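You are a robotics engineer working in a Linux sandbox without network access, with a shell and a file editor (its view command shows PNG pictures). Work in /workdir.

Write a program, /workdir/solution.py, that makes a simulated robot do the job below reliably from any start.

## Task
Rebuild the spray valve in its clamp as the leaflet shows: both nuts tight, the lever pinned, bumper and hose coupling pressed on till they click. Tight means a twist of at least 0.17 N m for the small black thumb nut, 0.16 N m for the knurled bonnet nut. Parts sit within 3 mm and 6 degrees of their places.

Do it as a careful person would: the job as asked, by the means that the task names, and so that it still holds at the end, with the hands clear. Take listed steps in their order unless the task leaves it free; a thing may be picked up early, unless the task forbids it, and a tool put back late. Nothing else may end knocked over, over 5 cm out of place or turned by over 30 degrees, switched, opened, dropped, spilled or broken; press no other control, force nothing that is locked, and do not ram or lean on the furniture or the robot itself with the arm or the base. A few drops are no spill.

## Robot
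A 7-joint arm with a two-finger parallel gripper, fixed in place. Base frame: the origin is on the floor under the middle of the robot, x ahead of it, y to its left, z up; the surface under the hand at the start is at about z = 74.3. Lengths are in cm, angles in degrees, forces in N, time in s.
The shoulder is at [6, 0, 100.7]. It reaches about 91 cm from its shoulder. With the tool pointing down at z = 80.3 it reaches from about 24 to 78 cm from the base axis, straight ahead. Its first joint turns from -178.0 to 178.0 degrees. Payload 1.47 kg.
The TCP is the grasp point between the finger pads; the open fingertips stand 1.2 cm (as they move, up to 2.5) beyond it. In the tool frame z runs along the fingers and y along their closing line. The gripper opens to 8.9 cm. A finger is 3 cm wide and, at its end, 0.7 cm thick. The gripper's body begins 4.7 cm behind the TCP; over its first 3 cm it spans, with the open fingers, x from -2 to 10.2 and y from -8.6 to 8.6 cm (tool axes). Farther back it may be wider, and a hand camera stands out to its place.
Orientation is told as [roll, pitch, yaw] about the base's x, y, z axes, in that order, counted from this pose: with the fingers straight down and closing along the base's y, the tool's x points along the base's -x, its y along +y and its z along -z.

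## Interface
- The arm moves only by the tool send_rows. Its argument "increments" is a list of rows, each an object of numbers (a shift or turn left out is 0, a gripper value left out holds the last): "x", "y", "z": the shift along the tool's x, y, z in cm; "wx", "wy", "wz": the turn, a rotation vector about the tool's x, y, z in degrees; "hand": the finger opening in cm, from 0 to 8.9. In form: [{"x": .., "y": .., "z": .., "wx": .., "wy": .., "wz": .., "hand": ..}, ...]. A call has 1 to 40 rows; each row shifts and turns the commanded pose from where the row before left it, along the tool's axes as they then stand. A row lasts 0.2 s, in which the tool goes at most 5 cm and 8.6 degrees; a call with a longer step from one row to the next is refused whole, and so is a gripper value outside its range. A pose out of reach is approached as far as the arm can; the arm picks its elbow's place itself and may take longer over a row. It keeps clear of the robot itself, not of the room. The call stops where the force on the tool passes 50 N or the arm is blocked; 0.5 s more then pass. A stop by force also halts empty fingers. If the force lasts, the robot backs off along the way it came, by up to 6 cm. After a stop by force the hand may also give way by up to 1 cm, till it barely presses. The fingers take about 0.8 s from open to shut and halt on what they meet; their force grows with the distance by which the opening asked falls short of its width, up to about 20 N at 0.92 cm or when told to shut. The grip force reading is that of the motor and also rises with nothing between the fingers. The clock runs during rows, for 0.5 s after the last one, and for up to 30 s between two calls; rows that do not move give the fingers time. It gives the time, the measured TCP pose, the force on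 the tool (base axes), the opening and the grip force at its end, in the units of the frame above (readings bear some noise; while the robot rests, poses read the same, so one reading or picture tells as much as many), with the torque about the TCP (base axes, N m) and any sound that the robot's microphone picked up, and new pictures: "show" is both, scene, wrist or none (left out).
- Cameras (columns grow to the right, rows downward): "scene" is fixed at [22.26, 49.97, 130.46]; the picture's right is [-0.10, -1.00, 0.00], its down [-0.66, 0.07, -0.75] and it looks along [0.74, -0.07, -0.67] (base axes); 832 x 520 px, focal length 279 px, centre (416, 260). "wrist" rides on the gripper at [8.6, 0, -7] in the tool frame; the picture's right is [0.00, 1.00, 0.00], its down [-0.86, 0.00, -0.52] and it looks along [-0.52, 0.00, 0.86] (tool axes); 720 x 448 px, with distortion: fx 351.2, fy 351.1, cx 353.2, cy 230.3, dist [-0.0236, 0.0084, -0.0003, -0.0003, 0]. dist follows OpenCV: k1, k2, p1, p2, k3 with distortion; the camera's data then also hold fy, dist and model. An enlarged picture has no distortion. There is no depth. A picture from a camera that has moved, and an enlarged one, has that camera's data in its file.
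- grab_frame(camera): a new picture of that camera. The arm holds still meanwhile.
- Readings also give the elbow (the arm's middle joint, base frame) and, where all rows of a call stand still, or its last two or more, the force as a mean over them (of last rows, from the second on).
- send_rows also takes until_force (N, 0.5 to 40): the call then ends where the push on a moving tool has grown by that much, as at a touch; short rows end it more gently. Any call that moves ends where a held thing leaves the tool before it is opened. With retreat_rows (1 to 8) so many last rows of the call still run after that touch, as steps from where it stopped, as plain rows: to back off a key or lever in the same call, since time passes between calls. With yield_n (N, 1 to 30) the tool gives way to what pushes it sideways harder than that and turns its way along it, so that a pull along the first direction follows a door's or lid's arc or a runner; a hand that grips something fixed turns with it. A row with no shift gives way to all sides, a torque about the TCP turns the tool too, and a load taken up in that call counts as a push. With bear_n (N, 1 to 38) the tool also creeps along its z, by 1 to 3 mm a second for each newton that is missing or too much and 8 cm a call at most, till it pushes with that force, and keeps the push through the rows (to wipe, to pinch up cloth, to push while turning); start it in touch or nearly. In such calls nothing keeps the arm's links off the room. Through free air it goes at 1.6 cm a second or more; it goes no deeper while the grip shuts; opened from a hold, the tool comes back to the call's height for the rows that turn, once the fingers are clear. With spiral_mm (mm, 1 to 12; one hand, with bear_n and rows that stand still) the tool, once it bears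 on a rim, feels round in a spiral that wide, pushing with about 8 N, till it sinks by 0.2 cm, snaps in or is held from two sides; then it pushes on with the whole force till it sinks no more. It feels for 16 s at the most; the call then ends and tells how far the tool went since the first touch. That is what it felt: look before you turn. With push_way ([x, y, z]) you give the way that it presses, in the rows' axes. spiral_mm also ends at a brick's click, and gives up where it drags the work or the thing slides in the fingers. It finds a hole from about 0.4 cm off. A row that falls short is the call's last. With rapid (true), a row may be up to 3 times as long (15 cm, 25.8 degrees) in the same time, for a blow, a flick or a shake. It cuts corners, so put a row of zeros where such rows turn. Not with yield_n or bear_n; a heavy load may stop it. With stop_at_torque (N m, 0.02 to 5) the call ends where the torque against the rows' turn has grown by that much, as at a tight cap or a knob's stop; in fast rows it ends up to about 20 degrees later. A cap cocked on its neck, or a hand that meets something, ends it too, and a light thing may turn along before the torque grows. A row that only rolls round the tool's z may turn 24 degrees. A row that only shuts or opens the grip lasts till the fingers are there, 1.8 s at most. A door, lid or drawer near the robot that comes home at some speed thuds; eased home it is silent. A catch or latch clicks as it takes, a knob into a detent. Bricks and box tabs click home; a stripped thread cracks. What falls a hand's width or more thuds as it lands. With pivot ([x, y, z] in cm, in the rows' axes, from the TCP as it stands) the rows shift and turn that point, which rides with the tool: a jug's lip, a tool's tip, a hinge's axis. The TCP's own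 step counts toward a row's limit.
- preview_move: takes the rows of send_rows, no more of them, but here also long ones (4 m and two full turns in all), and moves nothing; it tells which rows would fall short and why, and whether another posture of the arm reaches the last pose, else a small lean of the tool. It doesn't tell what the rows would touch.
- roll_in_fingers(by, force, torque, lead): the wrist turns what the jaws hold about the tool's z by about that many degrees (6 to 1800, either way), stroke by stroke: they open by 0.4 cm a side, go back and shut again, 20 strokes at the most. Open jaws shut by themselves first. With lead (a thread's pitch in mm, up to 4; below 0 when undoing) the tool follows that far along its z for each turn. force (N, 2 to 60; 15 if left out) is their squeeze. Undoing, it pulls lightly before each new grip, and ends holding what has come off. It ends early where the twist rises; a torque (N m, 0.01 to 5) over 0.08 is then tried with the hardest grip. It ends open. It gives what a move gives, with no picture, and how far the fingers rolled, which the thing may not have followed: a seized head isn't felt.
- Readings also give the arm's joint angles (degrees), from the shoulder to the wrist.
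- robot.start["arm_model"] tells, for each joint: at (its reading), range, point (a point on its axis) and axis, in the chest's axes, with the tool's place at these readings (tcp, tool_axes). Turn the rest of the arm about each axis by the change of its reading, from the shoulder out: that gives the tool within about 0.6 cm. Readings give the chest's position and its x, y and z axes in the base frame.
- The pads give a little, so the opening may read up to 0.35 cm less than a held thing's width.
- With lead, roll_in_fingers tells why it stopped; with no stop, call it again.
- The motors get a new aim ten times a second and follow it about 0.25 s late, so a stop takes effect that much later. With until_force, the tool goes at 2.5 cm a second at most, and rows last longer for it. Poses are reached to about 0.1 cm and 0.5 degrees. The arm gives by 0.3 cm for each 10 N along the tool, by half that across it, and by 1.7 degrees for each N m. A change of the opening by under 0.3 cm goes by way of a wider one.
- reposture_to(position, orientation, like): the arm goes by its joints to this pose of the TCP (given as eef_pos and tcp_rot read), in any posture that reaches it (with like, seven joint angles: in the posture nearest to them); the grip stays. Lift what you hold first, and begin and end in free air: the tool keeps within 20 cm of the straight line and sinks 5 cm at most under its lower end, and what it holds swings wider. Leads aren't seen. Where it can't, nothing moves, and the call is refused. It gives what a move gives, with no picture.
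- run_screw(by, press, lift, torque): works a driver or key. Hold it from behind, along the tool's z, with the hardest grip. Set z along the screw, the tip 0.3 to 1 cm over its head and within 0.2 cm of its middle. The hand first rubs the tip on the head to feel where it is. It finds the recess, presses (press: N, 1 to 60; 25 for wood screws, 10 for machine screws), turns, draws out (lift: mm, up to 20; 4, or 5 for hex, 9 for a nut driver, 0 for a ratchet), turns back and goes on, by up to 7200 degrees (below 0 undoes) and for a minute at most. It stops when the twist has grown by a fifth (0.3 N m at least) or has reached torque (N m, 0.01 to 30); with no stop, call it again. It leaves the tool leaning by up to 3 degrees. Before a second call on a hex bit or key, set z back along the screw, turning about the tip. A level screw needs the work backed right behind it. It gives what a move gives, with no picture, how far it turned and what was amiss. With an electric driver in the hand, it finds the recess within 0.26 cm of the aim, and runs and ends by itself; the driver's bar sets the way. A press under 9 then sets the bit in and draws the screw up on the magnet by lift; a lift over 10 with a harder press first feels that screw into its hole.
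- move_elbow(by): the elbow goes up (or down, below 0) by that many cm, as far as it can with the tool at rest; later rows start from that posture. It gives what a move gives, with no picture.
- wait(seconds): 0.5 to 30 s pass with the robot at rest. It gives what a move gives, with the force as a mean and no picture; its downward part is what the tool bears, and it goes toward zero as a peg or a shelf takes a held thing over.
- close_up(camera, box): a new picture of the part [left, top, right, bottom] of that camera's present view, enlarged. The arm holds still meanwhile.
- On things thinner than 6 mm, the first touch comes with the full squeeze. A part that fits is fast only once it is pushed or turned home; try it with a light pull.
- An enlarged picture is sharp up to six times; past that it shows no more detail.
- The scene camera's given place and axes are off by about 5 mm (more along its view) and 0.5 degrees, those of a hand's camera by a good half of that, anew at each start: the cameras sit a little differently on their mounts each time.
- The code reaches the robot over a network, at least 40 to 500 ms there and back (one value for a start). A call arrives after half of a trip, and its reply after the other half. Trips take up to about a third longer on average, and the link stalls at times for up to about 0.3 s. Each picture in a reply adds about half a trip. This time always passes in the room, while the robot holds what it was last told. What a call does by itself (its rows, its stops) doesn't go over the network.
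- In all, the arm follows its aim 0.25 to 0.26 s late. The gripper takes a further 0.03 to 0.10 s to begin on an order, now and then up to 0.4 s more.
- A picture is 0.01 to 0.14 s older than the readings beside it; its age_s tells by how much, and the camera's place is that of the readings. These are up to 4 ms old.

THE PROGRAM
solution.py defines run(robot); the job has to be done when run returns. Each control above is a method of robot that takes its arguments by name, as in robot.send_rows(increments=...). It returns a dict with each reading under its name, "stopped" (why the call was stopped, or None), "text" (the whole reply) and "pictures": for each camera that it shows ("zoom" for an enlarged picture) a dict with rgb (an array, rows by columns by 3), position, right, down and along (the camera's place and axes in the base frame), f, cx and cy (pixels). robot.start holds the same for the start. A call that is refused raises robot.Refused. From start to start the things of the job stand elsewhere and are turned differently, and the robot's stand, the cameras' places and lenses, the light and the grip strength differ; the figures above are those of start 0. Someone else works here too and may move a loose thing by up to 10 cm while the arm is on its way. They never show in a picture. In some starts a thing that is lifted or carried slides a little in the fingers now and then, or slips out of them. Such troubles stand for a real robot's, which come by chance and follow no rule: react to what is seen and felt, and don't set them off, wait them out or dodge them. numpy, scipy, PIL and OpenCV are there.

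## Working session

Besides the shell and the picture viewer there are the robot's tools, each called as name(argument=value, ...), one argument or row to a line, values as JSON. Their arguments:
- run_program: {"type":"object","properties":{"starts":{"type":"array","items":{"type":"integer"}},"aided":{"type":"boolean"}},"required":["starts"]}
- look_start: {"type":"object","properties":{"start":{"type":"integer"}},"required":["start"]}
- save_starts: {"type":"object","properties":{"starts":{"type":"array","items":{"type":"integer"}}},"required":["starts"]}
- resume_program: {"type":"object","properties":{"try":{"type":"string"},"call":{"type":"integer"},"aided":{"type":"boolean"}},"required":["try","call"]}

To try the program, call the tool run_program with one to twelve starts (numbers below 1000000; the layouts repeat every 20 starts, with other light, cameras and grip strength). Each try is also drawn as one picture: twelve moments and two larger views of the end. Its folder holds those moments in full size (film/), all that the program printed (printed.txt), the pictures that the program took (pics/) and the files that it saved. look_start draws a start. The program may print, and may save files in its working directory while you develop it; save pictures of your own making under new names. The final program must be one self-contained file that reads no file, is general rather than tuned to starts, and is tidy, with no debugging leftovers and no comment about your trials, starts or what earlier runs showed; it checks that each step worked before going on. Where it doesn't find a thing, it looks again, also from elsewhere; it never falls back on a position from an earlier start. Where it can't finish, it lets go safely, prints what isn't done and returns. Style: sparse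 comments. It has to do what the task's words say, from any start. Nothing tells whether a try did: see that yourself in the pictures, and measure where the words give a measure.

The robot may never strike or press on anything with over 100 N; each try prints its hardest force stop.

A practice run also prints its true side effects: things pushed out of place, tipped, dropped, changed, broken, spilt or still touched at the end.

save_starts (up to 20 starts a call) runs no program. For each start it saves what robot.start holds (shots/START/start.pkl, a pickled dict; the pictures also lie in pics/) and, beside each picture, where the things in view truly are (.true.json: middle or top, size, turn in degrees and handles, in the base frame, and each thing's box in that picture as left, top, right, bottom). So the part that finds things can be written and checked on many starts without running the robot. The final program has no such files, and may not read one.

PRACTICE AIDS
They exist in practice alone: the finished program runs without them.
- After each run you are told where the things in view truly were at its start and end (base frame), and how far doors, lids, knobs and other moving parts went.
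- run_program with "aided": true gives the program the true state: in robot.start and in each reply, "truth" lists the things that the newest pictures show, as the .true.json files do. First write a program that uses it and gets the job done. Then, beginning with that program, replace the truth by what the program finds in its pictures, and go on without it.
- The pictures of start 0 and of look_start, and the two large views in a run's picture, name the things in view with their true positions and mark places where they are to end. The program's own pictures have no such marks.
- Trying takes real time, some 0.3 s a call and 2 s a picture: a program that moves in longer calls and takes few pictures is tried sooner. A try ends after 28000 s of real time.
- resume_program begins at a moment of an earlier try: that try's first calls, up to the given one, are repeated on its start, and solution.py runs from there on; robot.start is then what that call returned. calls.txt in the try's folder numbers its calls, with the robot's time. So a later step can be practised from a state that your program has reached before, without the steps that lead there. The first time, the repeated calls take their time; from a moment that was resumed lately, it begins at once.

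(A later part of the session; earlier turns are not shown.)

```bash
cd /workdir/dev; cat p3_model.py p4_parts.py
```

```text
# ---------------------------------------------------------------- the valve

# Valve frame: origin on the mat under the head's axis, x along the tube, z up.
BOSS_TOP, RING_TOP, TUBE_HEIGHT, PIN_HEIGHT = 7.5, 6.75, 4.57, 9.02
BORE_X, FORK_X, COLLAR_X, NIPPLE_X = 10.0, 5.4, 12.23, 20.36
HOLES = [(0.565 * x, 0.565 * y, BOSS_TOP) for x in (-1, 1) for y in (-1, 1)]
MARKS = np.array(HOLES + [(BORE_X, 0, RING_TOP), (NIPPLE_X, 0, TUBE_HEIGHT)])
ON_TUBE = along([0, 0, TUBE_HEIGHT], X)
RING = [lathe([(0.925, -0.6), (0.925, -0.05), (0.87, 0), (0.76, 0), (0.64, -0.12), (0.64, -0.6)])]
NIPPLE = [lathe([(0, -1.2), (0.63, -1.2), (0.63, -0.15), (0.5, 0), (0, 0)])]
HANDLE = [tube(0, 0.79, -8.6, -1.2, 0.06)]
BONNET_BOSS = lathe([(0, 4), (1.3, 4), (1.3, 6.1), (0.93, 6.1), (0.93, RING_TOP), (0, RING_TOP)], 18).moved(Pose(BORE_X * X))
PLATE = box(1.2, 11.2, -3.3, 3.3, 0, 0.7)
SCREWS = [tube(0, 0.42, 0.7, 0.9).moved(Pose([x, y, 0])) for x in (2.1, 10.3) for y in (-2.4, 2.4)]
BRASS = [lathe([(0, 7), (1.38, 7), (1.38, BOSS_TOP), (0.3, BOSS_TOP), (0.3, 9.35), (0, 9.35)], 18),
         tube(0, 0.93, 6.1, RING_TOP).moved(Pose(BORE_X * X)), tube(0, 0.64, 19.15, NIPPLE_X).moved(ON_TUBE)]
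VALVE = [
    lathe([(0, 3.05), (1.5, 3.05), (1.6, 4.75), (2.65, 6.15), (2.65, 6.65), (2.2, 6.65), (2.2, 7), (1.38, 7),
           (1.38, BOSS_TOP), (0.3, BOSS_TOP), (0.3, 9.35), (0, 9.35)], 18),
    tube(0, 1.2, 0, COLLAR_X).moved(ON_TUBE),
    tube(0, 0.79, COLLAR_X, NIPPLE_X).moved(ON_TUBE),
    BONNET_BOSS,
    box(4.47, 6.2, -1.04, 1.04, 5, PIN_HEIGHT),
    tube(0, 0.8, -1.04, 1.04).moved(along([FORK_X, 0, PIN_HEIGHT], Y)),
    tube(0, 0.65, 1.04, 2.05).moved(along([FORK_X, 0, PIN_HEIGHT], Y)),
    PLATE,
    box(3.5, 9.0, -1.7, 1.7, 0.7, 5.1),
]
VALVE_POINTS = cloud(VALVE)
MAT_THICKNESS = 0.3
BENCH_COLOUR = np.array([185.0, 182.0, 178.0])


def white_gain(colours):
    """The gain that gives the brightest of these colours the bench's usual white."""
    colours = colours.reshape(-1, 3)
    grey = colours.mean(1)
    return BENCH_COLOUR / (np.median(colours[grey >= np.percentile(grey, 75)], 0) + 1)


def green_patches(view, level):
    """Bench points of each large green patch, the one with most blue and red things in it first."""
    view = copy(view).recoloured(white_gain(view.rgb))
    green = cv2.morphologyEx((view.colour("green") > 0.045).astype(np.uint8), cv2.MORPH_OPEN, np.ones((3, 3)))
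    bright = (view.colour("blue") > 0.15) | (view.colour("red") > 0.25)
    patches = []
    for pixels in blobs(green, 250):
        hull = np.zeros_like(green)
        cv2.fillConvexPoly(hull, cv2.convexHull(pixels.astype(np.int32)), 1)
        patches.append((float(bright[hull > 0].mean()), view.on_level(pixels, level)))
    return sorted(patches, key=lambda patch: -patch[0])


def spot_valve(view, level):
    """The valve's pose from the row of its three brass parts, or None."""
    spots = [(pixels.mean(0), len(pixels)) for pixels in blobs(grow(view.colour("brass") > 0.16, 1), 25)]
    best = (2.0, None)
    for boss_pixel, area in spots:
        boss = view.on_level(boss_pixel, level + BOSS_TOP)
        if not 2.0 < area / view.scale(boss) ** 2 < 12:
            continue
        for ring_pixel, _ in spots:
            ring = view.on_level(ring_pixel, level + RING_TOP - 0.1)
            pose = Pose(boss - BOSS_TOP * Z, turn(Z * heading(ring - boss)))
            tip = pose([NIPPLE_X - 0.6, 0, TUBE_HEIGHT])
            miss = min(norm(view.on_level(pixel, tip[2]) - tip) for pixel, _ in spots)
            best = min(best, (abs(norm(flat(ring - boss)) - BORE_X) + miss / 2, pose), key=first)
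    return best[1]


def sight_marks(view, valve, reach):
    """The valve's marks that this view shows, as (index, pixel)."""
    marks, found = valve(MARKS), []
    expected, scale = view.project(marks), view.scale(marks[0])
    spots = dark_spots(view, marks[0], 0.18)
    for shift in (spots[:, None] - expected[None, :4]).reshape(-1, 2):
        gaps = np.linalg.norm(spots[:, None] - expected[None, :4] - shift, axis=2)
        hits = [(k, spots[gaps[:, k].argmin()]) for k in range(4) if gaps[:, k].min() < 0.12 * scale]
        if norm(shift) < 2 * reach * scale and len(hits) > max(2, len(found)):
            found = hits
    for k, meshes, others, axis, length in ((4, RING, [], Z, 5.0), (5, NIPPLE, HANDLE, valve.R[:, 0], 2.2)):
        if view.inside(expected[k], view.scale(marks[k])):
            fit = fit_outline([view], [("brass", meshes, others)], along(marks[k], axis), [reach] * 3 + [0] * 3, reach)
            if fit.quality > 0.6 and fit.quality * fit.length > length:
                found.append((k, view.project(fit.pose.p)))
    return found


def adjust(sights, valve):
    """The valve's pose and the camera's mounting error that explain all sights, and the misses left."""
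    def misses(x):
        marks = Pose(x[:3], turn(Z * x[3]))(MARKS)
        seen = np.array([stated.nudged(x[4:]).inv()(marks[k]) for stated, k, _ in sights])
        return seen[:, :2] - seen[:, 2:] * np.array([slope for _, _, slope in sights])

    start = np.r_[valve.p, heading(valve.R[:, 0]), np.zeros(6)]
    slack = np.array([2, 2, 0.5, 5, 0.4, 0.4, 0.5, 0.3, 0.3, 0.3])
    x = least_squares(lambda x: np.r_[misses(x).ravel() / 0.02, (x - start) / slack], start, loss="soft_l1").x
    return Pose(x[:3], turn(Z * x[3])), x[4:], np.linalg.norm(misses(x), axis=1)


# ---------------------------------------------------------------- the parts

@dataclass
class Hold:
    """Where the fingers can take a part: its width along y, from low to high along z."""
    width: float
    low: float
    high: float
    x: float = 0.0
    roll: float = 0.0           # the turn of these axes about x
    wider: list = ()            # points on a wider portion, which the fingers must not cover
    cost: float = 0.0


@dataclass(eq=False)
class Part:
    """A part in its own frame; it goes into its seat along its -z."""
    name: str
    colour: str
    shown: list                 # the meshes that have the colour
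    rests: list                 # the ways in which it can lie on the bench
    holds: list                 # the first serves to seat it
    seat: Pose                  # its place on the valve
    entry: float                # how far short of the seat it first meets the valve
    bare: float                 # the fingers stay above this z
    drop: float = 0.0           # how far short of the seat it is let go
    leeway: float = 0.2         # how much shorter than that it may stop
    cradle: float = 0.04        # the fingers stay this far over the bench
    tail: list = field(default_factory=list)
    reversible: bool = False
    landings: list = None       # the ways in which to set it down, the best first

    def __post_init__(self):
        points = np.concatenate([mesh.points for mesh in self.shown])
        self.centre = (points.min(0) + points.max(0)) / 2
        self.radius = np.linalg.norm(points - self.centre, axis=1).max()
        self.meshes = self.shown + self.tail
        self.landings = self.landings or self.rests
        self.points = cloud(self.meshes)
        self.extent = np.linalg.norm(self.points - self.centre, axis=1).max()
        self.looks = {"dotted": [("dots", [(1.35, 0.9), (1.75, 0.9)], [])],
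                      "coil": [("wire", self.shown, [])]}.get(self.colour, [(self.colour, self.shown, self.tail)])


def lying(radius, slope=0.0):
    return Pose(radius * Z, turn(Y * (90 + slope)))


def inverted(height):
    return Pose(height * Z, turn(Y * 180))


UPRIGHT = Pose()
GASKET = Part("gasket", "red", [tube(1.44, 2.1, 0, 0.47, 0.05, 0.08)], [UPRIGHT, lying(2.1)],
              [Hold(4.2, 0.05, 0.42)], Pose(7.03 * Z), entry=0.5, bare=0.07, drop=0.08, reversible=True,
              landings=[UPRIGHT])
FACE = Part("spray face", "dotted", [tube(1.1, 2.0, 0.88, 0.9)], [UPRIGHT], [Hold(4.2, 0, 0.9)],
            Pose(7.53 * Z), entry=1.85, bare=0.15, tail=[tube(0.34, 2.1, 0, 0.9)],
            landings=[UPRIGHT] + [lying(height, -22) for height in (3.8, 5.2)] + [inverted(0.9)])
PLAIN_FACE = replace(FACE, colour="white", shown=FACE.tail, tail=[], rests=[inverted(0.9), UPRIGHT, lying(2.1)])
THUMB_NUT = Part("thumb nut", "black", [tube(0, 1.215, 0, 1.18)], [UPRIGHT, lying(1.22)], [Hold(2.46, 0, 1.18)],
                 Pose(8.4 * Z), entry=0.95, bare=0.15, drop=0.59, reversible=True)
BUMPER = Part("bumper", "blue", [tube(2.21, 2.84, 0, 2.48, 0.05, 0.17)], [UPRIGHT, lying(2.85)], [Hold(5.68, 0, 2.48)],
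              Pose(6.04 * Z), entry=2.4, bare=0.7, leeway=0.7, reversible=True)
SPRING = Part("spring", "coil", [tube(0, 0.59, 0.1, 1.72, 0.04)], [UPRIGHT, lying(0.6)], [Hold(1.2, 0, 1.8)],
              Pose([BORE_X, 0, 3.8]), entry=2.95, bare=0.9, drop=2.2, reversible=True,
              landings=[UPRIGHT + 0.6 * Z, lying(0.6)])
STEM = Part("stem", "brass", [tube(0, 0.59, 0, 0.96, 0.07), tube(0, 0.29, 0.5, 2.8, 0.1)], [UPRIGHT, lying(0.63, 9)],
            [Hold(0.58, 1.0, 2.7, wider=[(x, 0, z) for x in (-0.6, 0, 0.6) for z in (0, 0.96)]), Hold(1.2, 0.05, 0.9, cost=1)], Pose([BORE_X, 0, 5.6]), entry=1.15, bare=1.75,
            landings=[UPRIGHT + 0.3 * Z, lying(0.63, 9)])
BONNET_NUT = Part("bonnet nut", "brass", [tube(0, 1.385, 0, 1.4)], [UPRIGHT, lying(1.4), inverted(1.4)], [Hold(2.8, 0, 1.4)],
                  Pose([BORE_X, 0, 6.0]), entry=2.4, bare=0.3, drop=0.43)
SLEEVE = Part("sleeve", "blue", [tube(0.85, 1.335, 0, 6.8)], [lying(1.34), UPRIGHT], [Hold(2.68, 1.9, 4.9)],
              ON_TUBE + COLLAR_X * X, entry=8.13, bare=0.5, cradle=0.9, reversible=True)
COUPLING = Part("coupling", "brass", [lathe([(0, 0), (1.18, 0), (1.18, 2.04), (0.9, 2.32), (0, 2.32)])],
                [lying(1.18), UPRIGHT], [Hold(2.38, 0, 2.04)], ON_TUBE + 19.15 * X, entry=1.21, bare=0.1, leeway=0.9,
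                cradle=0.7, tail=[tube(0, 0.68, 2.32, 3.12)])
EYE = -3.8 * X
PADDLE = [(x, 0, 0.43) for x in np.arange(2.25, 8.5, 1.2)]
BAR_HOLDS = [Hold(1.15, -0.55, 0.55, x, roll, PADDLE, abs(x) / 6 + roll / 45) for roll in (0, 90) for x in (0, -3)]
LEVER_RESTS = [Pose(0.57 * Z), inverted(0.58), Pose(0.7 * Z, turn(78 * X)), Pose(0.7 * Z, turn(-78 * X))]
LEVER = Part("lever", "blue", [box(2.25, 8.4, -0.8, 0.8, 0.3, 0.55)], LEVER_RESTS,
             BAR_HOLDS + [Hold(1.6, 0.3, 0.55, x) for x in (4, 7.5)],
             Pose([FORK_X, 0, PIN_HEIGHT]) + -EYE, entry=1.4, bare=-0.45, leeway=0.45,
             tail=[box(-3.4, 2.2, -0.56, 0.56, -0.55, 0.55), tube(0, 0.6, -0.56, 0.56).moved(along(EYE, Y))],
             landings=[LEVER_RESTS[0], Pose(5 * Z, turn(-68 * Y)), Pose(8.2 * Z, turn(68 * Y)), *LEVER_RESTS[:0:-1]])
PIN = Part("pin", "red", [lathe([(0, 2.82), (0.59, 2.82), (0.59, 3.6), (0.49, 3.7), (0, 3.7)])],
           [lying(1.76), lying(0.3, -5.5), inverted(3.7)],
           [Hold(1.2, 2.82, 3.6), Hold(0.6, 0.2, 2.7, wider=[(x, 0, 2.82) for x in (-0.6, 0, 0.6)], cost=2)],
           along([FORK_X, 1.78, PIN_HEIGHT], -Y), entry=2.82, bare=2.9, tail=[tube(0, 0.3, 0, 2.82, 0.08)], landings=[lying(0.3, -5.5)])
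PIN_BLOCK = [box(-1.04, 1.76, -1.0, 1.0, -0.58, 2.62)]
PARTS = [GASKET, FACE, THUMB_NUT, BUMPER, SPRING, STEM, BONNET_NUT, SLEEVE, COUPLING, LEVER, PIN]
THRESHOLDS = {"red": 0.13, "blue": 0.07, "brass": 0.08, "black": 0.0, "white": 0.0, "dotted": 0.07, "coil": 0.02}


def match(view, signs, part, pose, reach):
    """Slides the part's shape over a map (1 its colour, 0 hidden, -1 other): score, share in sight, shift."""
    middle = pose(part.centre)
    if not view.inside(view.project(middle)) or (middle - view.camera.p) @ view.camera.axis < 5:
        return 0.0, 0.0, np.zeros(3)
    cut, signs = view.window(signs, middle, 1.25 * part.radius + 0.5 + reach)
    scale, mask = cut.scale(middle), cut.mask(part.shown, pose)
    halo = grow(mask, 0.5 * scale) - grow(mask, 0.2 * scale)
    pad = int(reach * scale) + 1
    inside, outside = (np.float32(m / max(m.sum(), 1))[pad:-pad, pad:-pad] for m in (mask, halo))
    score = (cv2.matchTemplate(signs, inside, cv2.TM_CCORR)
             - 1.5 * cv2.matchTemplate(np.maximum(signs, 0), outside, cv2.TM_CCORR))
    place = cv2.minMaxLoc(cv2.GaussianBlur(score, (0, 0), 0.05 * scale))[3]
    shift = cut.on_level(cut.project(middle) + place - pad, middle[2]) - middle
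    return float(score[place[::-1]]), float(abs(signs[mask > 0]).mean()), shift


def tail_shows(view, tail, shown, pose, hidden):
    """Evidence, from -1 to 1, that a part's pale end lies where this pose puts it."""
    scale, shades = view.scale(pose.p), view.colour("steel")
    hidden = hidden | grow(view.mask(shown, pose), 0.15 * scale)
    points, normals = outline(view, tail, pose, hidden)
    mask = view.mask(tail, pose)
    around = (grow(mask, scale) > grow(mask, 0.4 * scale)) & (hidden == 0)
    if len(points) < 8 or not around.any() or not (mask > hidden).any():
        return 0.0
    _, strength = find_edges(shades, view.project(pose(points)), normals, max(0.2 * scale, 1.5))
    contrast = np.median(np.linalg.norm(shades[mask > hidden] - np.median(shades[around], 0), axis=1))
    share = (mask > hidden).sum() / mask.sum()
    return share * (1.3 * float((strength > 0.04).mean()) + 0.7 * min(float(contrast) / 0.15, 1) - 0.8)


def end_shows(view, part, pose):
    """Evidence, from -1 to 1, that the bonnet nut's mouth or the face's dots are where this pose puts them."""
    ring = np.array([turn(Z * bearing) @ X for bearing in range(0, 360, 10)])
    points, outward = (1.11 * ring, -pose.axis) if part is BONNET_NUT else (1.55 * ring + 0.9 * Z, pose.axis)
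    facing, pixels = unit(view.camera.p - pose(points[0])) @ outward, view.project(pose(points))
    if facing < 0.2 or not view.inside(pixels).all():
        return 0.0
    if part is BONNET_NUT:
        normals = unit(pixels - pixels.mean(0))
        marked = find_edges(view.colour("steel"), pixels, normals, max(0.06 * view.scale(pose.p), 1.5))[1] > 0.035
    else:
        marked = sample(view.colour("dotted"), pixels) > THRESHOLDS["dotted"]
    return 2 * float(marked.mean()) - 1


class Search:
    """Looks for one part in some views."""

    def __init__(self, views, part, bench):
        self.views, self.part, self.bench = views, part, bench
        alike = bench.screens(part, np.inf)
        self.coloured = [(view.colour(part.colour) > THRESHOLDS[part.colour])
                         > grow(view.hidden(alike), 0.25 * view.density) for view in views]
        self.levels = {}

    def sight(self, pose):
        """What may hide the part at that height: the meshes, their masks and the maps for match."""
        level = max(0, round(pose(self.part.centre)[2] - self.bench.valve.p[2] - 0.8))
        if level not in self.levels:
            screens = self.bench.screens(self.part, level)
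            hidden = [grow(view.hidden(screens), 0.25 * view.density) for view in self.views]
            signs = [np.float32(np.where(coloured, 1, covered - 1.0)) for coloured, covered in zip(self.coloured, hidden)]
            self.levels[level] = screens, hidden, signs
        return self.levels[level]

    def heights(self, k, ray, patches):
        """The heights, well over the bench, at which this ray of view k meets that of a patch in another view."""
        eye, found = self.views[k].camera.p, []
        for other, _, crossing in patches:
            if other != k and angle(ray, crossing) > 12:
                way, base = np.c_[ray, -crossing], self.views[other].camera.p - eye
                lengths = np.linalg.lstsq(way, base, rcond=None)[0]
                z = (eye + lengths[0] * ray)[2]
                if norm(way @ lengths - base) < 0.3 + 0.3 * self.part.radius and 1.5 < z - self.bench.valve.p[2] < 13:
                    found += [z] * all(abs(z - known) > 1 for known in found)
        return found

    def guesses(self, anyhow):
        """For each patch of the part's colour and each way of lying, the pose that suits it best."""
        part, bench = self.part, self.bench
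        patches = [(k, pixels, view.ray(pixels.mean(0))) for k, view in enumerate(self.views)
                   for pixels in blobs(self.coloured[k], 0.3 * view.density ** 2)]
        for k, pixels, ray in patches:
            view = self.views[k]
            ground = view.on_level(pixels.mean(0), bench.valve.p[2] + 1)
            for rest, z in product(part.rests, [None] + (self.heights(k, ray, patches) if anyhow else [])):
                middle = view.on_level(pixels.mean(0), z or bench.level_at(ground) + rest(part.centre)[2])
                round_about = abs(rest.axis[2]) > 0.99 and part is not LEVER
                options = []
                for yaw in range(0, 1 if round_about else 360 if part is STEM else 180, 15):
                    R = bench.valve.R @ turn(Z * yaw) @ rest.R
                    pose = Pose(middle - R @ part.centre, R)
                    cut, _ = view.window(self.sight(pose)[2][k], middle, part.radius + 1)
                    area = cut.mask(part.shown, pose).sum() * (view.f / cut.f) ** 2
                    if not bench.holds(middle) or not 0.25 * area < len(pixels) < 4 * area:
                        break
                    score, _, shift = match(view, self.sight(pose)[2][k], part, pose, 0.3 + 0.3 * part.radius)
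                    options.append((score, pose + shift))
                score, pose = max(options, key=first, default=(0, None))
                if score > 0.25:
                    yield score, 0.1 * (rest is not part.rests[0] or z is not None), pose

    def slide(self, pose):
        """How well the part's shape matches in all views near this pose, and where it does so."""
        part = self.part
        scores, seen, shifts = map(np.array, zip(*(match(view, signs, part, pose, 0.3 + 0.2 * part.radius)
                                                   for view, signs in zip(self.views, self.sight(pose)[2]))))
        scores, H, pull = np.maximum(scores, 0), np.diag([1e-3, 1e-3, 0.04]), np.zeros(3)
        for view, weight, shift in zip(self.views, scores * seen, shifts):
            ray = unit(pose(part.centre) + shift - view.camera.p)
            H, pull = H + weight * (np.eye(3) - np.outer(ray, ray)), pull + weight * (shift - ray * (ray @ shift))
        return scores @ seen / (seen @ seen + 0.15), pose + np.linalg.solve(H, pull)

    def tumble(self, pose):
        """Like slide, but it also turns the part, step by step."""
        best, axes = self.slide(pose), np.eye(3)[:2 + (self.part is LEVER)]
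        for step in (24, 24, 16, 12, 8, 4):
            turns = [best[1].turned(self.part.centre, step * axis) for axis in (*axes, *-axes, 0 * Z)]
            best = max(map(self.slide, turns), key=first)
        return best

    def refine(self, pose):
        part = self.part
        showing = [view for view in self.views if view.inside(view.project(pose(part.centre)))]
        return fit_part(showing, part, pose, [0.3, 0.3, 0.3, 6, 6, 6 * (part is LEVER)], 0.3, self.sight(pose)[0])

    def way_round(self, pose):
        """Evidence that the part lies so and not the other way round."""
        part, bench = self.part, self.bench
        if not part.tail:
            return sum(end_shows(view, part, pose) for view in self.views)
        rest, options = bench.settled(part, pose)
        doubt = 5 * max(0.0, min(unlike(part, pose, option) for option in options) - 0.25)
        propped = bench.may_lean(part, pose) and bench.gap_under(part, pose) > -0.5
        pose = lay(part, pose, rest) if angle(pose.axis, options[0].axis) < 12 else pose
        shows = sum(tail_shows(view, PIN_BLOCK if rest is PIN.rests[0] else part.tail, part.shown, pose, hidden)
                    for view, hidden in zip(self.views, self.sight(pose)[1]))
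        return np.tanh(shows) - 0.2 * (pose.axis[2] < -0.5) - min(doubt, 0.4 if propped else 1.0)

    def judge(self, score, pose):
        part, fit = self.part, self.refine(pose)
        if part in (PLAIN_FACE, BONNET_NUT, COUPLING, LEVER, PIN):
            ways = [fit.pose.turned(part.centre, 180 * axis) for axis in (0 * X, X, Y, Z)[:4 if part is LEVER else 2]]
            shows, way = max(((self.way_round(way), way) for way in ways), key=first)
            fit = fit if way is ways[0] else self.refine(way)
            score += 0.2 * shows - 0.1 if part.tail else 0
        if self.bench.gap_under(part, fit.pose) > 1.7 and not self.bench.may_lean(part, fit.pose):
            score -= 0.5
        return (score + fit.quality * min(1.0, fit.length / (5 * part.radius))) / 2, fit

    def fits(self, anyhow=False, hints=()):
        """Where the part may be, as (score, fit), the likeliest first; anyhow includes leaning or up on something."""
        tried, found, k = [], [], 0 if self.part is LEVER else 2
        for _, doubt, pose in sorted([(1, 0.1, hint) for hint in hints] + list(self.guesses(anyhow)), key=first)[::-1]:
            middle = pose(self.part.centre)
            if not any(norm(middle - other(self.part.centre)) < 0.5 and pose.R[:, k] @ other.R[:, k] > 0.98
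                       and abs(pose.axis @ other.axis) > 0.9 for other in tried):
                tried.append(pose)
                score, pose = self.slide(pose)
                found.append((score - doubt, pose))
        found = sorted([option for option in found if option[0] > 0.15], key=first)[:-7:-1]
        fits = [self.judge(*option) for option in found]
        if anyhow and not any(fit.quality > 0.75 and score > 0.7 for score, fit in fits):
            tumbled = [self.tumble(pose) for _, pose in found[:3] if self.bench.may_lean(self.part, pose)]
            fits += [self.judge(score - 0.2, pose) for score, pose in tumbled]
        return sorted(fits, key=first)[::-1]


def lay(part, pose, rest):
    """The pose turned about the part's middle into this way of lying, with the same heading."""
    k = 0 if part is LEVER else 2
    R = turn(Z * (heading(pose.R[:, k]) - heading(rest.R[:, k]))) @ rest.R
    return Pose(pose(part.centre) - R @ part.centre, R)


def unlike(part, one, other):
    """Roughly how far apart two poses are in height and tilt, in cm."""
    return abs(one(part.centre) - other(part.centre))[2] + part.radius * norm(one.axis - other.axis) / 3


def fit_part(views, part, pose, slack, reach, blockers=()):
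    """fit_outline, with the slack's turns about the middle of what has the part's colour."""
    shift = Pose(-part.centre)
    looks = [(colour, [(r, z - part.centre[2]) for r, z in meshes] if colour == "dots" else
              [mesh.moved(shift) for mesh in meshes], [mesh.moved(shift) for mesh in others])
             for colour, meshes, others in part.looks]
    fit = fit_outline(views, looks, pose @ shift.inv(), slack, reach, blockers)
    return replace(fit, pose=fit.pose @ shift, guise=part)
```

```bash
cd /workdir/dev; cat p5_bench.py
```

```text
GRID = np.stack(np.meshgrid(np.arange(-24, 54, 0.25), np.arange(-34, 17, 0.25), [0.0]), -1)[:, :, 0]


class Bench:
    """Finds the valve and keeps what is known about the things round it."""

    def __init__(self, arm):
        self.arm = arm
        self.valve = None
        self.views = []
        self.mat = self.front = None
        self.fixtures = np.zeros((0, 3))
        self.cradles = {}
        self.places = {}
        self.seated = []
        self.troubles = dict.fromkeys(PARTS, 0)

    def likely_places(self):
        """Where green mats show in the first pictures, then a sweep across the arm's reach."""
        arm, patches = self.arm, []
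        for picture in arm.robot.start["pictures"].values():
            patches += green_patches(View(picture, stated_camera(picture)), arm.level)
        for _, points in sorted(patches, key=lambda patch: -patch[0]):
            near = points[np.linalg.norm(points[:, :2] - arm.shoulder[:2], axis=1) < 80]
            if len(near) > len(points) / 2:
                yield np.percentile(near, [3, 97], axis=0).mean(0)
        for bearing in (0, 35, -35, 70, -70):
            yield flat(arm.shoulder) + turn(Z * bearing) @ [55, 0, arm.level]

    def find_valve(self):
        arm = self.arm
        for place in self.likely_places():
            for _ in range(2):
                view = arm.look(place, place + 42 * Z - 8 * unit(flat(place - arm.shoulder)), slack=5)
                patches = green_patches(view, arm.level)
                if not patches:
                    break
                gain = white_gain(view.rgb)
                arm.balance = arm.balance * gain
                self.valve = spot_valve(view.recoloured(gain), arm.level)
                if self.valve is not None and self.calibrate():
                    return
                place = np.percentile(patches[0][1], [3, 97], axis=0).mean(0)
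        raise GiveUp("the valve was not found")

    def calibrate(self):
        """Measures the valve's pose and the camera's mounting from views all round."""
        arm, sights, count = self.arm, [], 0
        for twist, pitch, offset, distance in ((180, 15, 25, 22), (90, -20, 18, 17), (110, 25, 45, 17),
                                               (180, -15, 14, 17), (250, 25, 45, 17), (270, -20, 18, 17),
                                               (270, 10, 35, 24), (180, 25, 45, 17), (90, 10, 35, 24)):
            target = self.valve([BORE_X / 2, 0, BOSS_TOP])
            R = attitude(twist + heading(target - arm.shoulder)) @ turn(Y * pitch)
            pose = Pose(target - R @ (MOUNT.p + distance * turn(-Y * offset) @ Z), R)
            arm.travel(arm.within_reach(pose + Z * max(0.0, arm.level + CARRY - pose.p[2])))
            before = len(sights)
            for view, wanted in ((arm.picture(target, 7), range(5)), (arm.picture(self.valve(MARKS[5]), 2), [5])):
                for k, pixel in sight_marks(view, self.valve, 0.8 if count < 2 else 0.3):
                    if k in wanted:
                        sights.append((view.tool @ MOUNT, k, (pixel - view.centre) / view.f))
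            count += len(sights) - before >= 4
            if count:
                self.valve, arm.mount_error, misses = adjust(sights, self.valve)
                if count >= 6 and np.median(misses) < 0.03:
                    arm.level = self.valve.p[2]
                    return True
            elif twist == 110:
                break
        return False

    def survey(self, shift=(0, 0)):
        """Pictures of the whole bench round the valve."""
        self.views = []
        for x, y in ((-7, 4), (15, 4), (37, 4), (37, -17), (15, -17), (-7, -17)):
            place = self.valve([x + shift[0], y + shift[1], 0])
            self.views.append(self.arm.look(place, place + 26 * Z, slack=10))
        if self.mat is None:
            self.map_bench()
        self.take_stock()

    def holds(self, point):
        x, y, _ = self.valve.inv()(point)
        return self.mat[0, 0] - 4 < x < 54 and self.front - 1.2 < y < 17

    def on_mat(self, points, inset=0.0):
        q = self.valve.inv()(points)[..., :2]
        return ((q > self.mat[0] + inset) & (q < self.mat[1] - inset)).all(-1)

    def level_at(self, points, inset=0.0):
        """The height of the bench, the mat or the clamp's plate under each point."""
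        q, low, high = self.valve.inv()(points), PLATE.points.min(0), PLATE.points.max(0)
        on_plate = ((q > low + inset) & (q < high - inset))[..., :2].all(-1)
        return self.valve.p[2] - MAT_THICKNESS * ~self.on_mat(points, inset) + high[2] * on_plate

    def gap_under(self, part, pose):
        points = pose(part.points)
        return (points[:, 2] - self.level_at(points, 0.2)).min()

    def may_lean(self, part, pose):
        """Whether anything is near enough to prop the part up."""
        points = pose(part.points[::3])
        props = np.vstack([self.obstacles(part), *self.cradles.values()])
        props = props[np.linalg.norm(props - pose(part.centre), axis=1) < part.extent + 1]
        return len(props) > 0 and cKDTree(props).query(points)[0].min() < 1 or np.ptp(self.level_at(points)) > 0.5

    def screens(self, part, height):
        """The meshes of the known things that look like the part or stand higher than this."""
        things = [(mesh.moved(self.valve), colour) for meshes, colour in ((VALVE + SCREWS, None), (BRASS, "brass"))
                  for mesh in meshes if mesh is not PLATE or part is THUMB_NUT]
        things += [(mesh.moved(pose), other.colour if mesh in other.shown else None)
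                   for other, pose in self.places.items() if other is not part for mesh in other.meshes]
        z, screens = self.valve.p[2] + height + 0.8, []
        for mesh, colour in things:
            if colour == part.colour or part.colour not in ("red", "blue", "brass", "dotted"):
                screens.append(mesh)
            elif mesh.points[:, 2].max() > z:
                screens.append(Mesh(np.maximum(mesh.grid, [-np.inf, -np.inf, z])))
        return screens

    def search(self, views, part, hints=()):
        """Where the part may be, however it lies, as (score, fit), the likeliest first."""
        fits = Search(views, part, self).fits(True, hints)
        if part is FACE and not any(score > 0.6 for score, _ in fits):
            fits += Search(views, PLAIN_FACE, self).fits(True, hints)
        return sorted(fits, key=first)[::-1]

    def shows_mat(self, points):
        """For each point, whether some view sees the bare mat behind it."""
        bare = np.zeros(points.shape[:-1], bool)
        for view in self.views:
            pixels = view.project(points)
            ahead = (points - view.camera.p) @ view.camera.axis > 5
            bare |= ahead & view.inside(pixels, 1) & (sample(view.colour("green"), pixels) > 0.04)
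        return bare

    def map_bench(self):
        """Sets the white balance on the bench top and finds the mat's and the bench's edges."""
        points, colours = self.valve(GRID), []
        for view in self.views:
            pixels = view.project(points)
            colours.append(np.where(view.inside(pixels)[..., None], sample(view.rgb, pixels), 0))
        colours = np.array(colours)
        gain = white_gain(colours[colours.any(-1) & (GRID[..., 0] > -12)])
        self.arm.balance = self.arm.balance * gain
        for view in self.views:
            view.recoloured(gain)
        green = self.shows_mat(points)
        cells = max(blobs(cv2.morphologyEx(np.uint8(green), cv2.MORPH_OPEN, np.ones((5, 5)))), key=len)
        self.mat = np.percentile(GRID[cells[:, 1], cells[:, 0], :2], [0.3, 99.7], axis=0) + [[-0.1], [0.1]]
        top = green | ((colours * gain).min(-1) > 115).any(0)
        self.front = GRID[top.mean(1) > 0.5, 0, 1].min()

    def take_stock(self):
        """Maps the loose parts and whatever else stands on the mat."""
        self.places = {part: self.places[part] for part in self.seated}
        options = [(score, part, fit.pose) for part in PARTS if part not in self.places and part is not SPRING
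                   for score, fit in Search(self.views, part, self).fits()]
        for score, part, pose in sorted(options, key=lambda option: -option[0]):
            if part not in self.places and not self.taken(part, pose):
                self.places[part] = pose
        if SPRING not in self.places:
            for _, fit in Search(self.views, SPRING, self).fits()[:1]:
                self.places[SPRING] = fit.pose
        for part in (GASKET, SLEEVE, COUPLING, PIN):
            if part in self.places and part not in self.seated:
                self.cradles.setdefault(part, self.places[part](part.points))
        solid, points = self.on_mat(self.valve(GRID), 0.6), []
        for height in (0.05, 0.4, 0.8, 1.3, 1.8, 2.3, 2.8):
            solid &= ~self.shows_mat(self.valve(GRID + height * Z))
            points.append(self.valve(GRID[solid] + height * Z))
        points = np.concatenate(points)
        known = np.concatenate([self.valve(VALVE_POINTS)] + [pose(part.points) for part, pose in self.places.items()])
        self.fixtures = points[cKDTree(known[:, :2]).query(points[:, :2])[0] > 0.5]

    def taken(self, part, pose):
        return any(norm(flat(place(other.centre) - pose(part.centre))) < 1.8
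                   for other, place in self.places.items() if other is not part and other not in self.seated)

    def obstacles(self, but=None):
        return np.concatenate([self.valve(VALVE_POINTS), self.fixtures]
                              + [pose(part.points) for part, pose in self.places.items() if part is not but])

    def eyes(self, part, pose, slants=(18, 32)):
        """Two camera places, well apart, from which the part is in plain sight."""
        middle, points = pose(part.centre), pose(cloud(part.shown, 0.5))
        obstacles = self.obstacles(part)
        obstacles = obstacles[np.linalg.norm(obstacles - middle, axis=1) < 16]
        idle = pose.R[:, 0] if part is LEVER else np.cross(Z, pose.axis) * (part in (FACE, BONNET_NUT))
        options = []
        for bearing in range(0, 360, 30):
            for slant in slants:
                way = turn(Z * bearing) @ turn(Y * slant) @ Z
                eye = middle + way * (self.valve.p[2] + 25.3 - middle[2]) / way[2]
                ahead = obstacles[(obstacles - middle) @ way > 0.4]
                gaps = cKDTree(unit(ahead - eye)).query(unit(points - eye))[0] if len(ahead) else np.ones(1)
                tool = self.arm.camera_pose(middle, eye, 20)
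                cost = 6 * (gaps < 0.02).mean() + self.arm.effort(tool) / 8 + 3 * (not self.clears_leaflet(tool))
                options.append((cost, way - idle * (way @ idle), eye))
        pairs = [(a[0] + b[0] + max(0.0, 45 - angle(a[1], b[1])) / 12, a[2], b[2])
                 for a in options for b in options if a[0] <= b[0]]
        return min(pairs, key=first)[1:]

    def clears_leaflet(self, tool):
        q = (self.valve.inv() @ tool)(HAND_CORNERS)
        return bool((q[:, 1] < self.mat[1, 1] + 4.5 + 0.65 * q[:, 2]).all())

    def inspect(self, part, guess, slants=(18, 32)):
        """The part's score and pose from two close views of where it should be."""
        middle, half = guess(part.centre), part.extent * 0.8 + 1.6
        views = [self.arm.look(middle, eye, half) for eye in self.eyes(part, guess, slants)]
        for score, fit in self.search(views, part, [guess])[:1]:
            return score, self.laid_flat(views, fit).pose
        return 0.0, None

    def settled(self, part, pose):
        """The way of lying that is nearest to this pose, and the part lying so on each level under it."""
        middle, options = pose(part.centre), []
        for rest in part.rests:
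            laid = lay(part, pose, rest) + Z * (rest(part.centre)[2] - middle[2])
            points = laid(part.points)
            poses = [laid + Z * level for level in np.unique(self.level_at(points[points[:, 2] < points[:, 2].min() + 0.15]))]
            options.append((min(unlike(part, pose, other) + norm(pose.axis - other.axis) for other in poses), rest, poses))
        return min(options, key=first)[1:]

    def laid_flat(self, views, fit):
        """The fit with the part flat on the bench, unless the views speak against that."""
        part = fit.guise
        rest, poses = self.settled(part, fit.pose)
        slack = np.r_[0.3 - 0.295 * rest.R[2] ** 2, 8 * rest.R[2] ** 2 * [1, 1, part is LEVER]]
        screens = self.screens(part, fit.pose(part.centre)[2] - self.valve.p[2] - 0.8)
        best = max((fit_part(views, part, pose, slack, 0.3, screens) for pose in poses), key=lambda option: option.quality)
        doubtful = unlike(part, best.pose, fit.pose) > 0.22 and self.may_lean(part, fit.pose)
        return best if best.quality > fit.quality - (0.1 if doubtful else 0.3) else fit

    def leads(self, part):
        """Places at which to look for the part, from ever wider searches."""
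        last = self.places.pop(part, None)
        if last is not None:
            yield last
            middle = last(part.centre)
            self.views = [self.arm.look(middle, eye + 4 * Z, slack=8) for eye in self.eyes(part, last)]
        for shift in (None, (0, 0), (4, 3), (-4, -3)):
            if shift:
                self.survey(shift)
                self.places.pop(part, None)
            middles = []
            for _, fit in self.search(self.views, part):
                if len(middles) < 3 and all(norm(fit.pose(part.centre) - middle) > 2 for middle in middles):
                    middles.append(fit.pose(part.centre))
                    yield fit.pose

    def locate(self, part):
        """Finds the part; the more trouble there has been with it, the surer the find has to be."""
        best, sure = (0.35, None), min(0.5 + 0.07 * self.troubles[part], 0.7)
        for guess in self.leads(part):
            found = self.inspect(part, guess)
            if found[0] > 0.3 and norm(found[1](part.centre) - guess(part.centre)) > 1.5:
                found = self.inspect(part, found[1])
            if 0.3 < found[0] < sure:
                found = max(found, self.inspect(part, found[1], (26, 42)), key=first)
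            best = max(best, found, key=first)
            if best[0] > sure:
                break
        if best[1] is None:
            raise GiveUp(f"the {part.name} was not found")
        self.places[part] = best[1]
        return best[1]

    def spring_in_bore(self):
        """Seen from above, the spring's turns ripple the smooth floor of the bore."""
        middle, radii = self.valve([BORE_X, 0, 5.6]), np.arange(0.19, 0.52, 0.01)
        view = self.arm.look(middle, middle + 19.7 * Z, 1.5)
        spokes = np.array([turn(Z * bearing) @ X for bearing in range(0, 360, 5)])
        grey = cv2.GaussianBlur(view.rgb.sum(2), (0, 0), 1.5)
        grey = np.log(sample(grey, view.project(middle + radii[:, None, None] * spokes)) + 25)
        return abs(grey - cv2.blur(grey, (1, 11)))[5:-5].mean() > 0.03

    def at_seat(self, part):
        """The part's pose if it is in its seat or partly in it, else None."""
        seat = self.valve @ part.seat
        if part is SPRING:
            return seat if self.spring_in_bore() else None
        middle = seat(part.centre + part.entry / 2 * Z)
        views = [self.arm.look(middle, eye, part.radius + part.entry / 2 + 1)
                 for eye in self.eyes(part, seat, (40,) if part is STEM else (20, 36))]
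        screens = [mesh.moved(self.places[other]) for other in self.seated if other.colour == part.colour
                   for mesh in other.shown]
        screens += [mesh.moved(self.valve) for mesh in {STEM: [BONNET_BOSS], COUPLING: BRASS[2:]}.get(part, [])]
        best = Fit(None, 0.3)
        for short in np.arange(0, part.entry + 0.3, 0.5):
            fit = fit_part(views, part, seat @ Pose(short * Z), [0.2, 0.2, 0.3, 5, 5, 2 * (part is LEVER)], 0.4, screens)
            if fit.quality > best.quality + 0.03 and fit.length > (14 if part is FACE else 2):
                best = fit
        if best.pose and part is BONNET_NUT:
            return max((best.pose, best.pose.turned(part.centre, 180 * X)),
                       key=lambda pose: sum(end_shows(view, part, pose) for view in views))
        return best.pose

    def short_of_seat(self, part, pose):
        """How far the part has still to go in; infinite if it is not lined up with its seat."""
        gap, k = (self.valve @ part.seat).inv() @ pose, 0 if part is LEVER else 2
        shift = gap(part.centre) - part.centre
        return abs(shift[2]) if norm(shift[:2]) < 0.3 and gap.R[k, k] > 0.99 else np.inf

    def free_spots(self, part, near):
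        """A few bare places on the mat, within easy reach, with room for the part and the hand."""
        points = self.valve(GRID[::4, ::4].reshape(-1, 3))
        points = points[self.on_mat(points, part.extent / 2 + 2.5)]
        room = cKDTree(np.vstack([self.obstacles(part), *self.cradles.values()])[:, :2]).query(points[:, :2])[0]
        reach = np.linalg.norm((points - self.arm.shoulder)[:, :2], axis=1)
        merit = (np.minimum(room, part.extent + 6) - 0.03 * np.linalg.norm(points - near, axis=1)
                 - 0.3 * np.maximum(abs(reach - 52) - 8, 0) - 0.3 * np.maximum(self.valve.inv()(points)[:, 1] + 10, 0))
        spots = []
        for k in np.lexsort((-merit, room < part.extent + 2)):
            if not spots or room[k] > part.extent + 2 and all(norm(points[k] - spot) > 7 for spot in spots):
                spots.append(points[k])
        return spots[:3]
```

```bash
cd /workdir/dev; cat p6_grasp.py
```

```text
# ---------------------------------------------------------------- choosing a grasp

SPOTS = np.stack(np.meshgrid(np.arange(-26, 27) * 0.08, [0.0], np.arange(-2.0, 0.6, 0.04)), -1).reshape(-1, 3)
STEEPEST = 61


@dataclass
class Plan:
    cost: float
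    start: Pose                 # the part where it lies, turned so that the fingers close along its y
    grasp: Pose                 # the tool in that frame
    width: float
    opening: float
    goal: Pose = None           # the part where it is to go, turned likewise


def hand_blocks(width, opening):
    """Boxes (x0, x1, y0, y1, z1) round the hand, mirrored in y and endless behind; the pads come first."""
    tip, inner, outer = fingertip(width), width / 2, opening / 2
    return np.array([(-1.5, 1.5, inner, outer + 0.72, tip), (-1.5, 1.5, inner, outer + 1.4, tip - 2),
                     (-1.75, 1.75, inner, outer + 2, tip - 3.3), (-2, 2, -1, 5.3 + 0.9 * outer, tip - 4.8),
                     (-2, 3.7, -1, 5.2, -4.2), (3, 10.8, -1, 4.6, -6), (-5.7, 0, -1, 1.8, -7), (-5, 5, -1, 5, -11)])


def clearance(tool, blocks, points):
    x, y, z = tool.inv()(points).T[:, :, None]
    x0, x1, y0, y1, z1 = blocks.T
    y = abs(y)
    return float(np.maximum(np.maximum(np.maximum(x0 - x, x - x1), np.maximum(y0 - y, y - y1)), z - z1).min(initial=9))


def pad_corners(width):
    tip = fingertip(width)
    return np.array([(x, side * (width / 2 + y), tip - z)
                     for x, side, y, z in product((-1.5, 1.5), (-1, 1), (0, 0.72), (0, 2))])


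def pad_margin(points):
    """How far inside a finger's outline these points lie; z counts from the fingertip."""
    x, z = abs(points[..., 0]), points[..., 2]
    return np.minimum(1.5 - x, -z)


def pad_spots(hold, R, floor):
    """Places of the tool, turned by R in the part's frame, at which the pads hold it, with their costs.

    They come in three groups, each with the best first: anywhere on the pads, and near either edge.
    The pads stay where the pose floor gives them a positive z.
    """
    middle, length = np.array([hold.x, 0, (hold.low + hold.high) / 2]), hold.high - hold.low
    line = SPOTS[:, None] + np.linspace(-0.5, 0.5, 15)[:, None] * length * (turn(-X * hold.roll) @ R)[2]
    overlap = np.clip(np.minimum(pad_margin(line), 2.5 + line[..., 2]) / 0.35, 0, 1).mean(1)
    places = middle - (SPOTS + fingertip(hold.width) * Z) @ R.T
    costs = hold.cost - 2 * np.log(overlap + 1e-6) + 0.4 * abs(SPOTS[:, 0]) - 0.2 * SPOTS[:, 2]
    lowest = floor(places)[:, 2] + (pad_corners(hold.width) @ (floor.R @ R)[2]).min()
    fine = (overlap * length > 0.1) & (lowest > -0.02)
    for point in hold.wider:
        fine &= pad_margin(SPOTS + (point - middle) @ R) < -0.15
    for group in (fine, fine & (SPOTS[:, 0] > 0.9), fine & (SPOTS[:, 0] < -0.9)):
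        order = np.argsort(costs[group])
        if len(order):
            yield places[group][order], costs[group][order]


def rolled(part, pose):
    return [pose @ Pose(R=turn(Z * roll)) for roll in range(0, 360, 360 if part is LEVER else 10)]


class Planner:
    """Weighs the ways to take a part and bring it somewhere, by reach, room and firmness."""

    def __init__(self, bench, part, shunned=(), added=np.zeros((0, 3))):
        self.bench, self.arm, self.part, self.shunned = bench, bench.arm, part, shunned
        self.points = np.vstack([bench.obstacles(part), added])

    def near(self, pose):
        points = self.points[np.linalg.norm(self.points - pose.p, axis=1) < 22]
        return points[np.unique(np.round(points / 0.3), axis=0, return_index=True)[1]]

    def reach_cost(self, tool):
        tilt = angle(tool.axis, -Z)
        strain = self.arm.strain(tool) if tilt < STEEPEST else np.inf
        if strain > 1.2 or not self.bench.clears_leaflet(tool):
            return np.inf
        failures = sum(norm(tool.p - other.p) < 3 and np.trace(tool.R.T @ other.R) > 2.8 for other in self.shunned)
        return 4 * strain ** 2 + tilt / 20 + 5 * failures

    def room_cost(self, tool, blocks, points):
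        corners = [(x, side * y1, z1) for x0, x1, _, y1, z1 in blocks[-7:] for x in (x0, x1) for side in (-1, 1)]
        room = min(clearance(tool, blocks, points), tool(corners)[:, 2].min() - self.arm.level - 0.2)
        if room > -0.1 and self.arm.strain(tool) > 0.3:
            room = min(room, clearance(self.arm.within_reach(tool + -6 * tool.axis), blocks, points))
        return np.inf if room < -0.1 else 3 * max(0.0, 1 - room / 0.8) ** 2 + 6 * max(0.0, 1 - room / 0.2)

    def handy(self, poses, grasp, limit):
        """Those poses of the part that the arm reaches for less than the limit, with their costs, the best first."""
        options = [(self.reach_cost(pose @ grasp), pose) for pose in poses]
        return sorted([option for option in options if option[0] < limit], key=first)

    def picks(self, start, groups, hold, R, points):
        floor = self.part.cradle
        for (places, costs), (gap, price) in product(groups, ((1.4, 0), (0.8, 0.6))):
            tips = start(np.vstack([pad_corners(hold.width), pad_corners(hold.width + gap)]) @ R.T + places[0])
            lowest = (tips[:, 2] - self.bench.level_at(tips, -0.2)).min() + (places - places[0]) @ start.R[2]
            k = np.argmax(lowest > floor)
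            grasp = Pose(places[k], R)
            cost = costs[k] + price + self.reach_cost(start @ grasp)
            if lowest[k] > floor and cost < np.inf:
                room = self.room_cost(start @ grasp, hand_blocks(hold.width, hold.width + gap), points)
                yield Plan(cost + room, start, grasp, hold.width, hold.width + gap)
                if room == 0 and price == 0:
                    break

    def place(self, plan, goals, way, points, limit):
        """The plan with the handiest of the goals, if that costs less than the limit."""
        blocks, best = hand_blocks(plan.width, plan.width + 0.9)[1:], None
        for rough, goal in goals:
            if plan.cost + rough - 0.3 > limit:
                break
            tools = [goal @ (plan.grasp + shift) for shift in way]
            cost = plan.cost + max(self.reach_cost(tool) for tool in tools)
            if cost < limit:
                cost += max(self.room_cost(tool, blocks, points) for tool in tools)
                if cost < limit:
                    best, limit = replace(plan, cost=cost, goal=goal), cost
        return best

    def best(self, pose, goals, way, holds, floor):
        part, best, limit = self.part, None, 40.0
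        starts = rolled(part, pose)
        if part.reversible:
            starts += rolled(part, pose @ Pose(2 * part.centre, turn(180 * Y)))
        here, there = self.near(pose), self.near(goals[0])
        if part in (SLEEVE, COUPLING, PIN):
            here = here[(cKDTree(pose(part.points)).query(here)[0] > 2.0) | (here[:, 2] > self.arm.level + 3)]
        for hold, lean, back in product(holds, sorted(range(-175, 181, 5), key=abs), (0, 180)[:1 + (part is LEVER)]):
            R = turn(X * hold.roll) @ turn(Z * back) @ DOWN @ turn(Y * lean)
            rough = Pose(np.array([hold.x, 0, (hold.low + hold.high) / 2]) - 1.5 * R[:, 2], R)
            beginnings = self.handy(starts, rough, limit - hold.cost)
            ends = self.handy(goals, rough, limit - hold.cost - beginnings[0][0]) if beginnings else []
            groups, plans = list(pad_spots(hold, R, floor)) if ends else [], []
            for cost, start in beginnings if groups else []:
                if cost - 0.3 < min([limit - ends[0][0]] + [plan.cost for plan in plans]):
                    plans += self.picks(start, groups, hold, R, here)
            for plan in sorted(plans, key=lambda plan: plan.cost)[:3]:
                best = self.place(plan, ends, way, there, limit) or best
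                limit = best.cost if best else limit
        return best

    def to_seat(self, pose):
        part = self.part
        way = part.drop * Z, (part.entry + 0.5) * Z
        return self.best(pose, rolled(part, self.bench.valve @ part.seat), way, part.holds[:1], Pose(-part.bare * Z))

    def rightable(self, pose, points):
        """Whether the hand can come at the top end of a part that lies so."""
        R = attitude(heading(pose.axis)) @ turn(Y * 52)
        tool = Pose(pose(self.part.centre) + 0.8 * Z - 2 * R[:, 2], R)
        return self.reach_cost(tool) + self.room_cost(tool, hand_blocks(3, 4)[3:], points) < 7

    def landings(self, near):
        """For each way of setting the part down, the best first: that way and its poses on a free spot."""
        part = self.part
        for landing, spot in product(part.landings, self.bench.free_spots(part, near)):
            for roll in (0, 180) if abs(landing.axis[2]) < 0.5 and part is not LEVER else (0,):
                way = landing @ Pose(R=turn(Z * roll))
                poses = [Pose(spot, turn(Z * yaw)) @ way for yaw in range(0, 360, 20)]
                poses = [pose + flat(spot - pose(part.points.mean(0))) for pose in poses]
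                if part.landings[0].axis[2] == 1 and abs(way.axis[2]) < 0.2:
                    points = self.near(Pose(spot))
                    poses = [pose for pose in poses if self.rightable(pose, points)]
                if poses:
                    yield way, poses

    def to_bench(self, pose):
        """Onto a free spot, the right way up or else so that it falls so or the next grasp can right it."""
        for way, goals in self.landings(pose.p):
            plan = self.best(pose, goals, [0 * Z], self.part.holds, way + -0.08 * Z)
            if plan:
                return plan
        return None

    def spare_place(self, plan):
        """Where to set the part down out of the grip that it is in."""
        for way, goals in self.landings(plan.start.p):
            lift = Z * max(0.0, 0.1 - (way @ plan.grasp)(pad_corners(plan.width))[:, 2].min())
            goals = self.handy([goal + lift for goal in goals], plan.grasp, np.inf)
            best = self.place(plan, goals, [0 * Z], self.near(goals[0][1]), np.inf) if goals else None
            if best:
                return best.goal
        return plan.start

    def way_out(self, plan):
        """The shortest sideways shift after which the part can be drawn up."""
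        tool, body = plan.start @ plan.grasp, plan.start(self.part.points)
        if body[:, 2].min() > self.arm.level + 2.5:
            seat = self.bench.valve @ self.part.seat
            return seat.axis * max(0.5, self.part.entry + 0.6 - (seat.inv()(body))[:, 2].min())
        if self.part is PIN and plan.start.p[2] > self.arm.level + 1.2:
            return 3.3 * plan.start.axis
        points = self.near(plan.start)
        points = points[points[:, 2] > body[:, 2].min() + 0.4]
        beside, above = cKDTree(points), cKDTree(points[points[:, 2] > body[:, 2].max() + 0.3])
        blocks = hand_blocks(plan.width, plan.width)
        for length, bearing in [(0, 0)] + list(product((1, 2, 4, 6, 8, 10), range(0, 360, 20))):
            way = turn(Z * bearing) @ X
            slide = [0.4 * Z + way * s for s in np.arange(1, length + 0.1, 0.5)]
            lift = [way * length - tool.axis * s for s in np.arange(0.5, 10, 0.4)]
            if (all(above.query(body + shift)[0].min() > 0.35 for shift in lift)
                    and all(beside.query(body + shift)[0].min() > 0.35 and self.arm.strain(tool + shift) < 1.2
                            and clearance(tool + shift, blocks, points) > 0.1 for shift in slide)):
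                return way * length + 0.4 * Z * (length > 0)
        return np.zeros(3)

    def slides(self, pose):
        """The ways in which the part can slide to more room or within easier reach, as (gain, way, length)."""
        bench, body, middle = self.bench, pose(self.part.points), pose(self.part.points).mean(0)
        feet = body[body[:, 2] < body[:, 2].min() + 0.2]
        points = self.near(pose)
        beside = cKDTree(points[points[:, 2] > feet[:, 2].max()])

        def ease(point):
            room = min(cKDTree(points[:, :2]).query(point[:2])[0], self.part.extent + 4, 13 - bench.valve.inv()(point)[1])
            return room - 0.6 * max(0.0, abs(norm(flat(point - self.arm.shoulder)) - 50) - 14)

        gap, level = min(0.3, beside.query(body)[0].min() - 0.1), max(bench.level_at(feet).max(), feet[:, 2].min())
        for way in (bench.valve.R @ turn(Z * bearing) @ X for bearing in range(0, 360, 30)):
            length = 0
            while (length < 6 and beside.query(body + way * (length + 0.5))[0].min() > gap
                   and bench.level_at(feet + way * (length + 0.5)).max() < level + 0.15
                   and bench.holds(middle + way * (length + 6))):
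                length += 0.5
            for length in np.arange(length, 1.4, -1.5):
                yield ease(middle + way * length) - ease(middle), way, length

    def stroke(self, pose):
        """Where the shut fingertips begin and end a stroke that slides the part to a better place."""
        body, points, blocks = pose(self.part.points), self.near(pose), hand_blocks(0, 0)
        middle, best = body.mean(0), (np.inf, None)
        attitudes = [attitude(yaw, turn(Z * bearing) @ X * tilt) for yaw in range(0, 360, 45)
                     for tilt in (0, 15, 30, 45, 58) for bearing in range(0, 360 if tilt else 1, 45)]
        for (gain, way, length), R in product(sorted(self.slides(pose), key=first)[::-1], attitudes):
            corners = pad_corners(0) @ R.T
            tip = corners[corners[:, 2] < corners[:, 2].min() + 0.3].mean(0) * [1, 1, 0] + corners[:, 2].min() * Z
            track = middle + np.arange(-2.5, length)[:, None] * way
            height = max(self.bench.level_at(track, -1.2).max(), body[:, 2].min()) + 0.12
            touch = Pose(flat(middle) + height * Z - tip, R)
            cost = -gain + self.reach_cost(touch)
            if cost > best[0] or height > body[:, 2].max() - 0.2:
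                continue
            back = next((s for s in np.arange(1, 9, 0.5) if clearance(touch + -s * way, blocks, body) > 0.4), None)
            if back:
                tools = [touch + s * way for s in np.linspace(-back, length + 0.6 - back, 4)]
                cost = -gain + max(self.reach_cost(tool) + self.room_cost(tool, blocks, points) for tool in tools)
                best = min(best, (cost, (tools[0], tools[-1])), key=first)
        return best[1]
```

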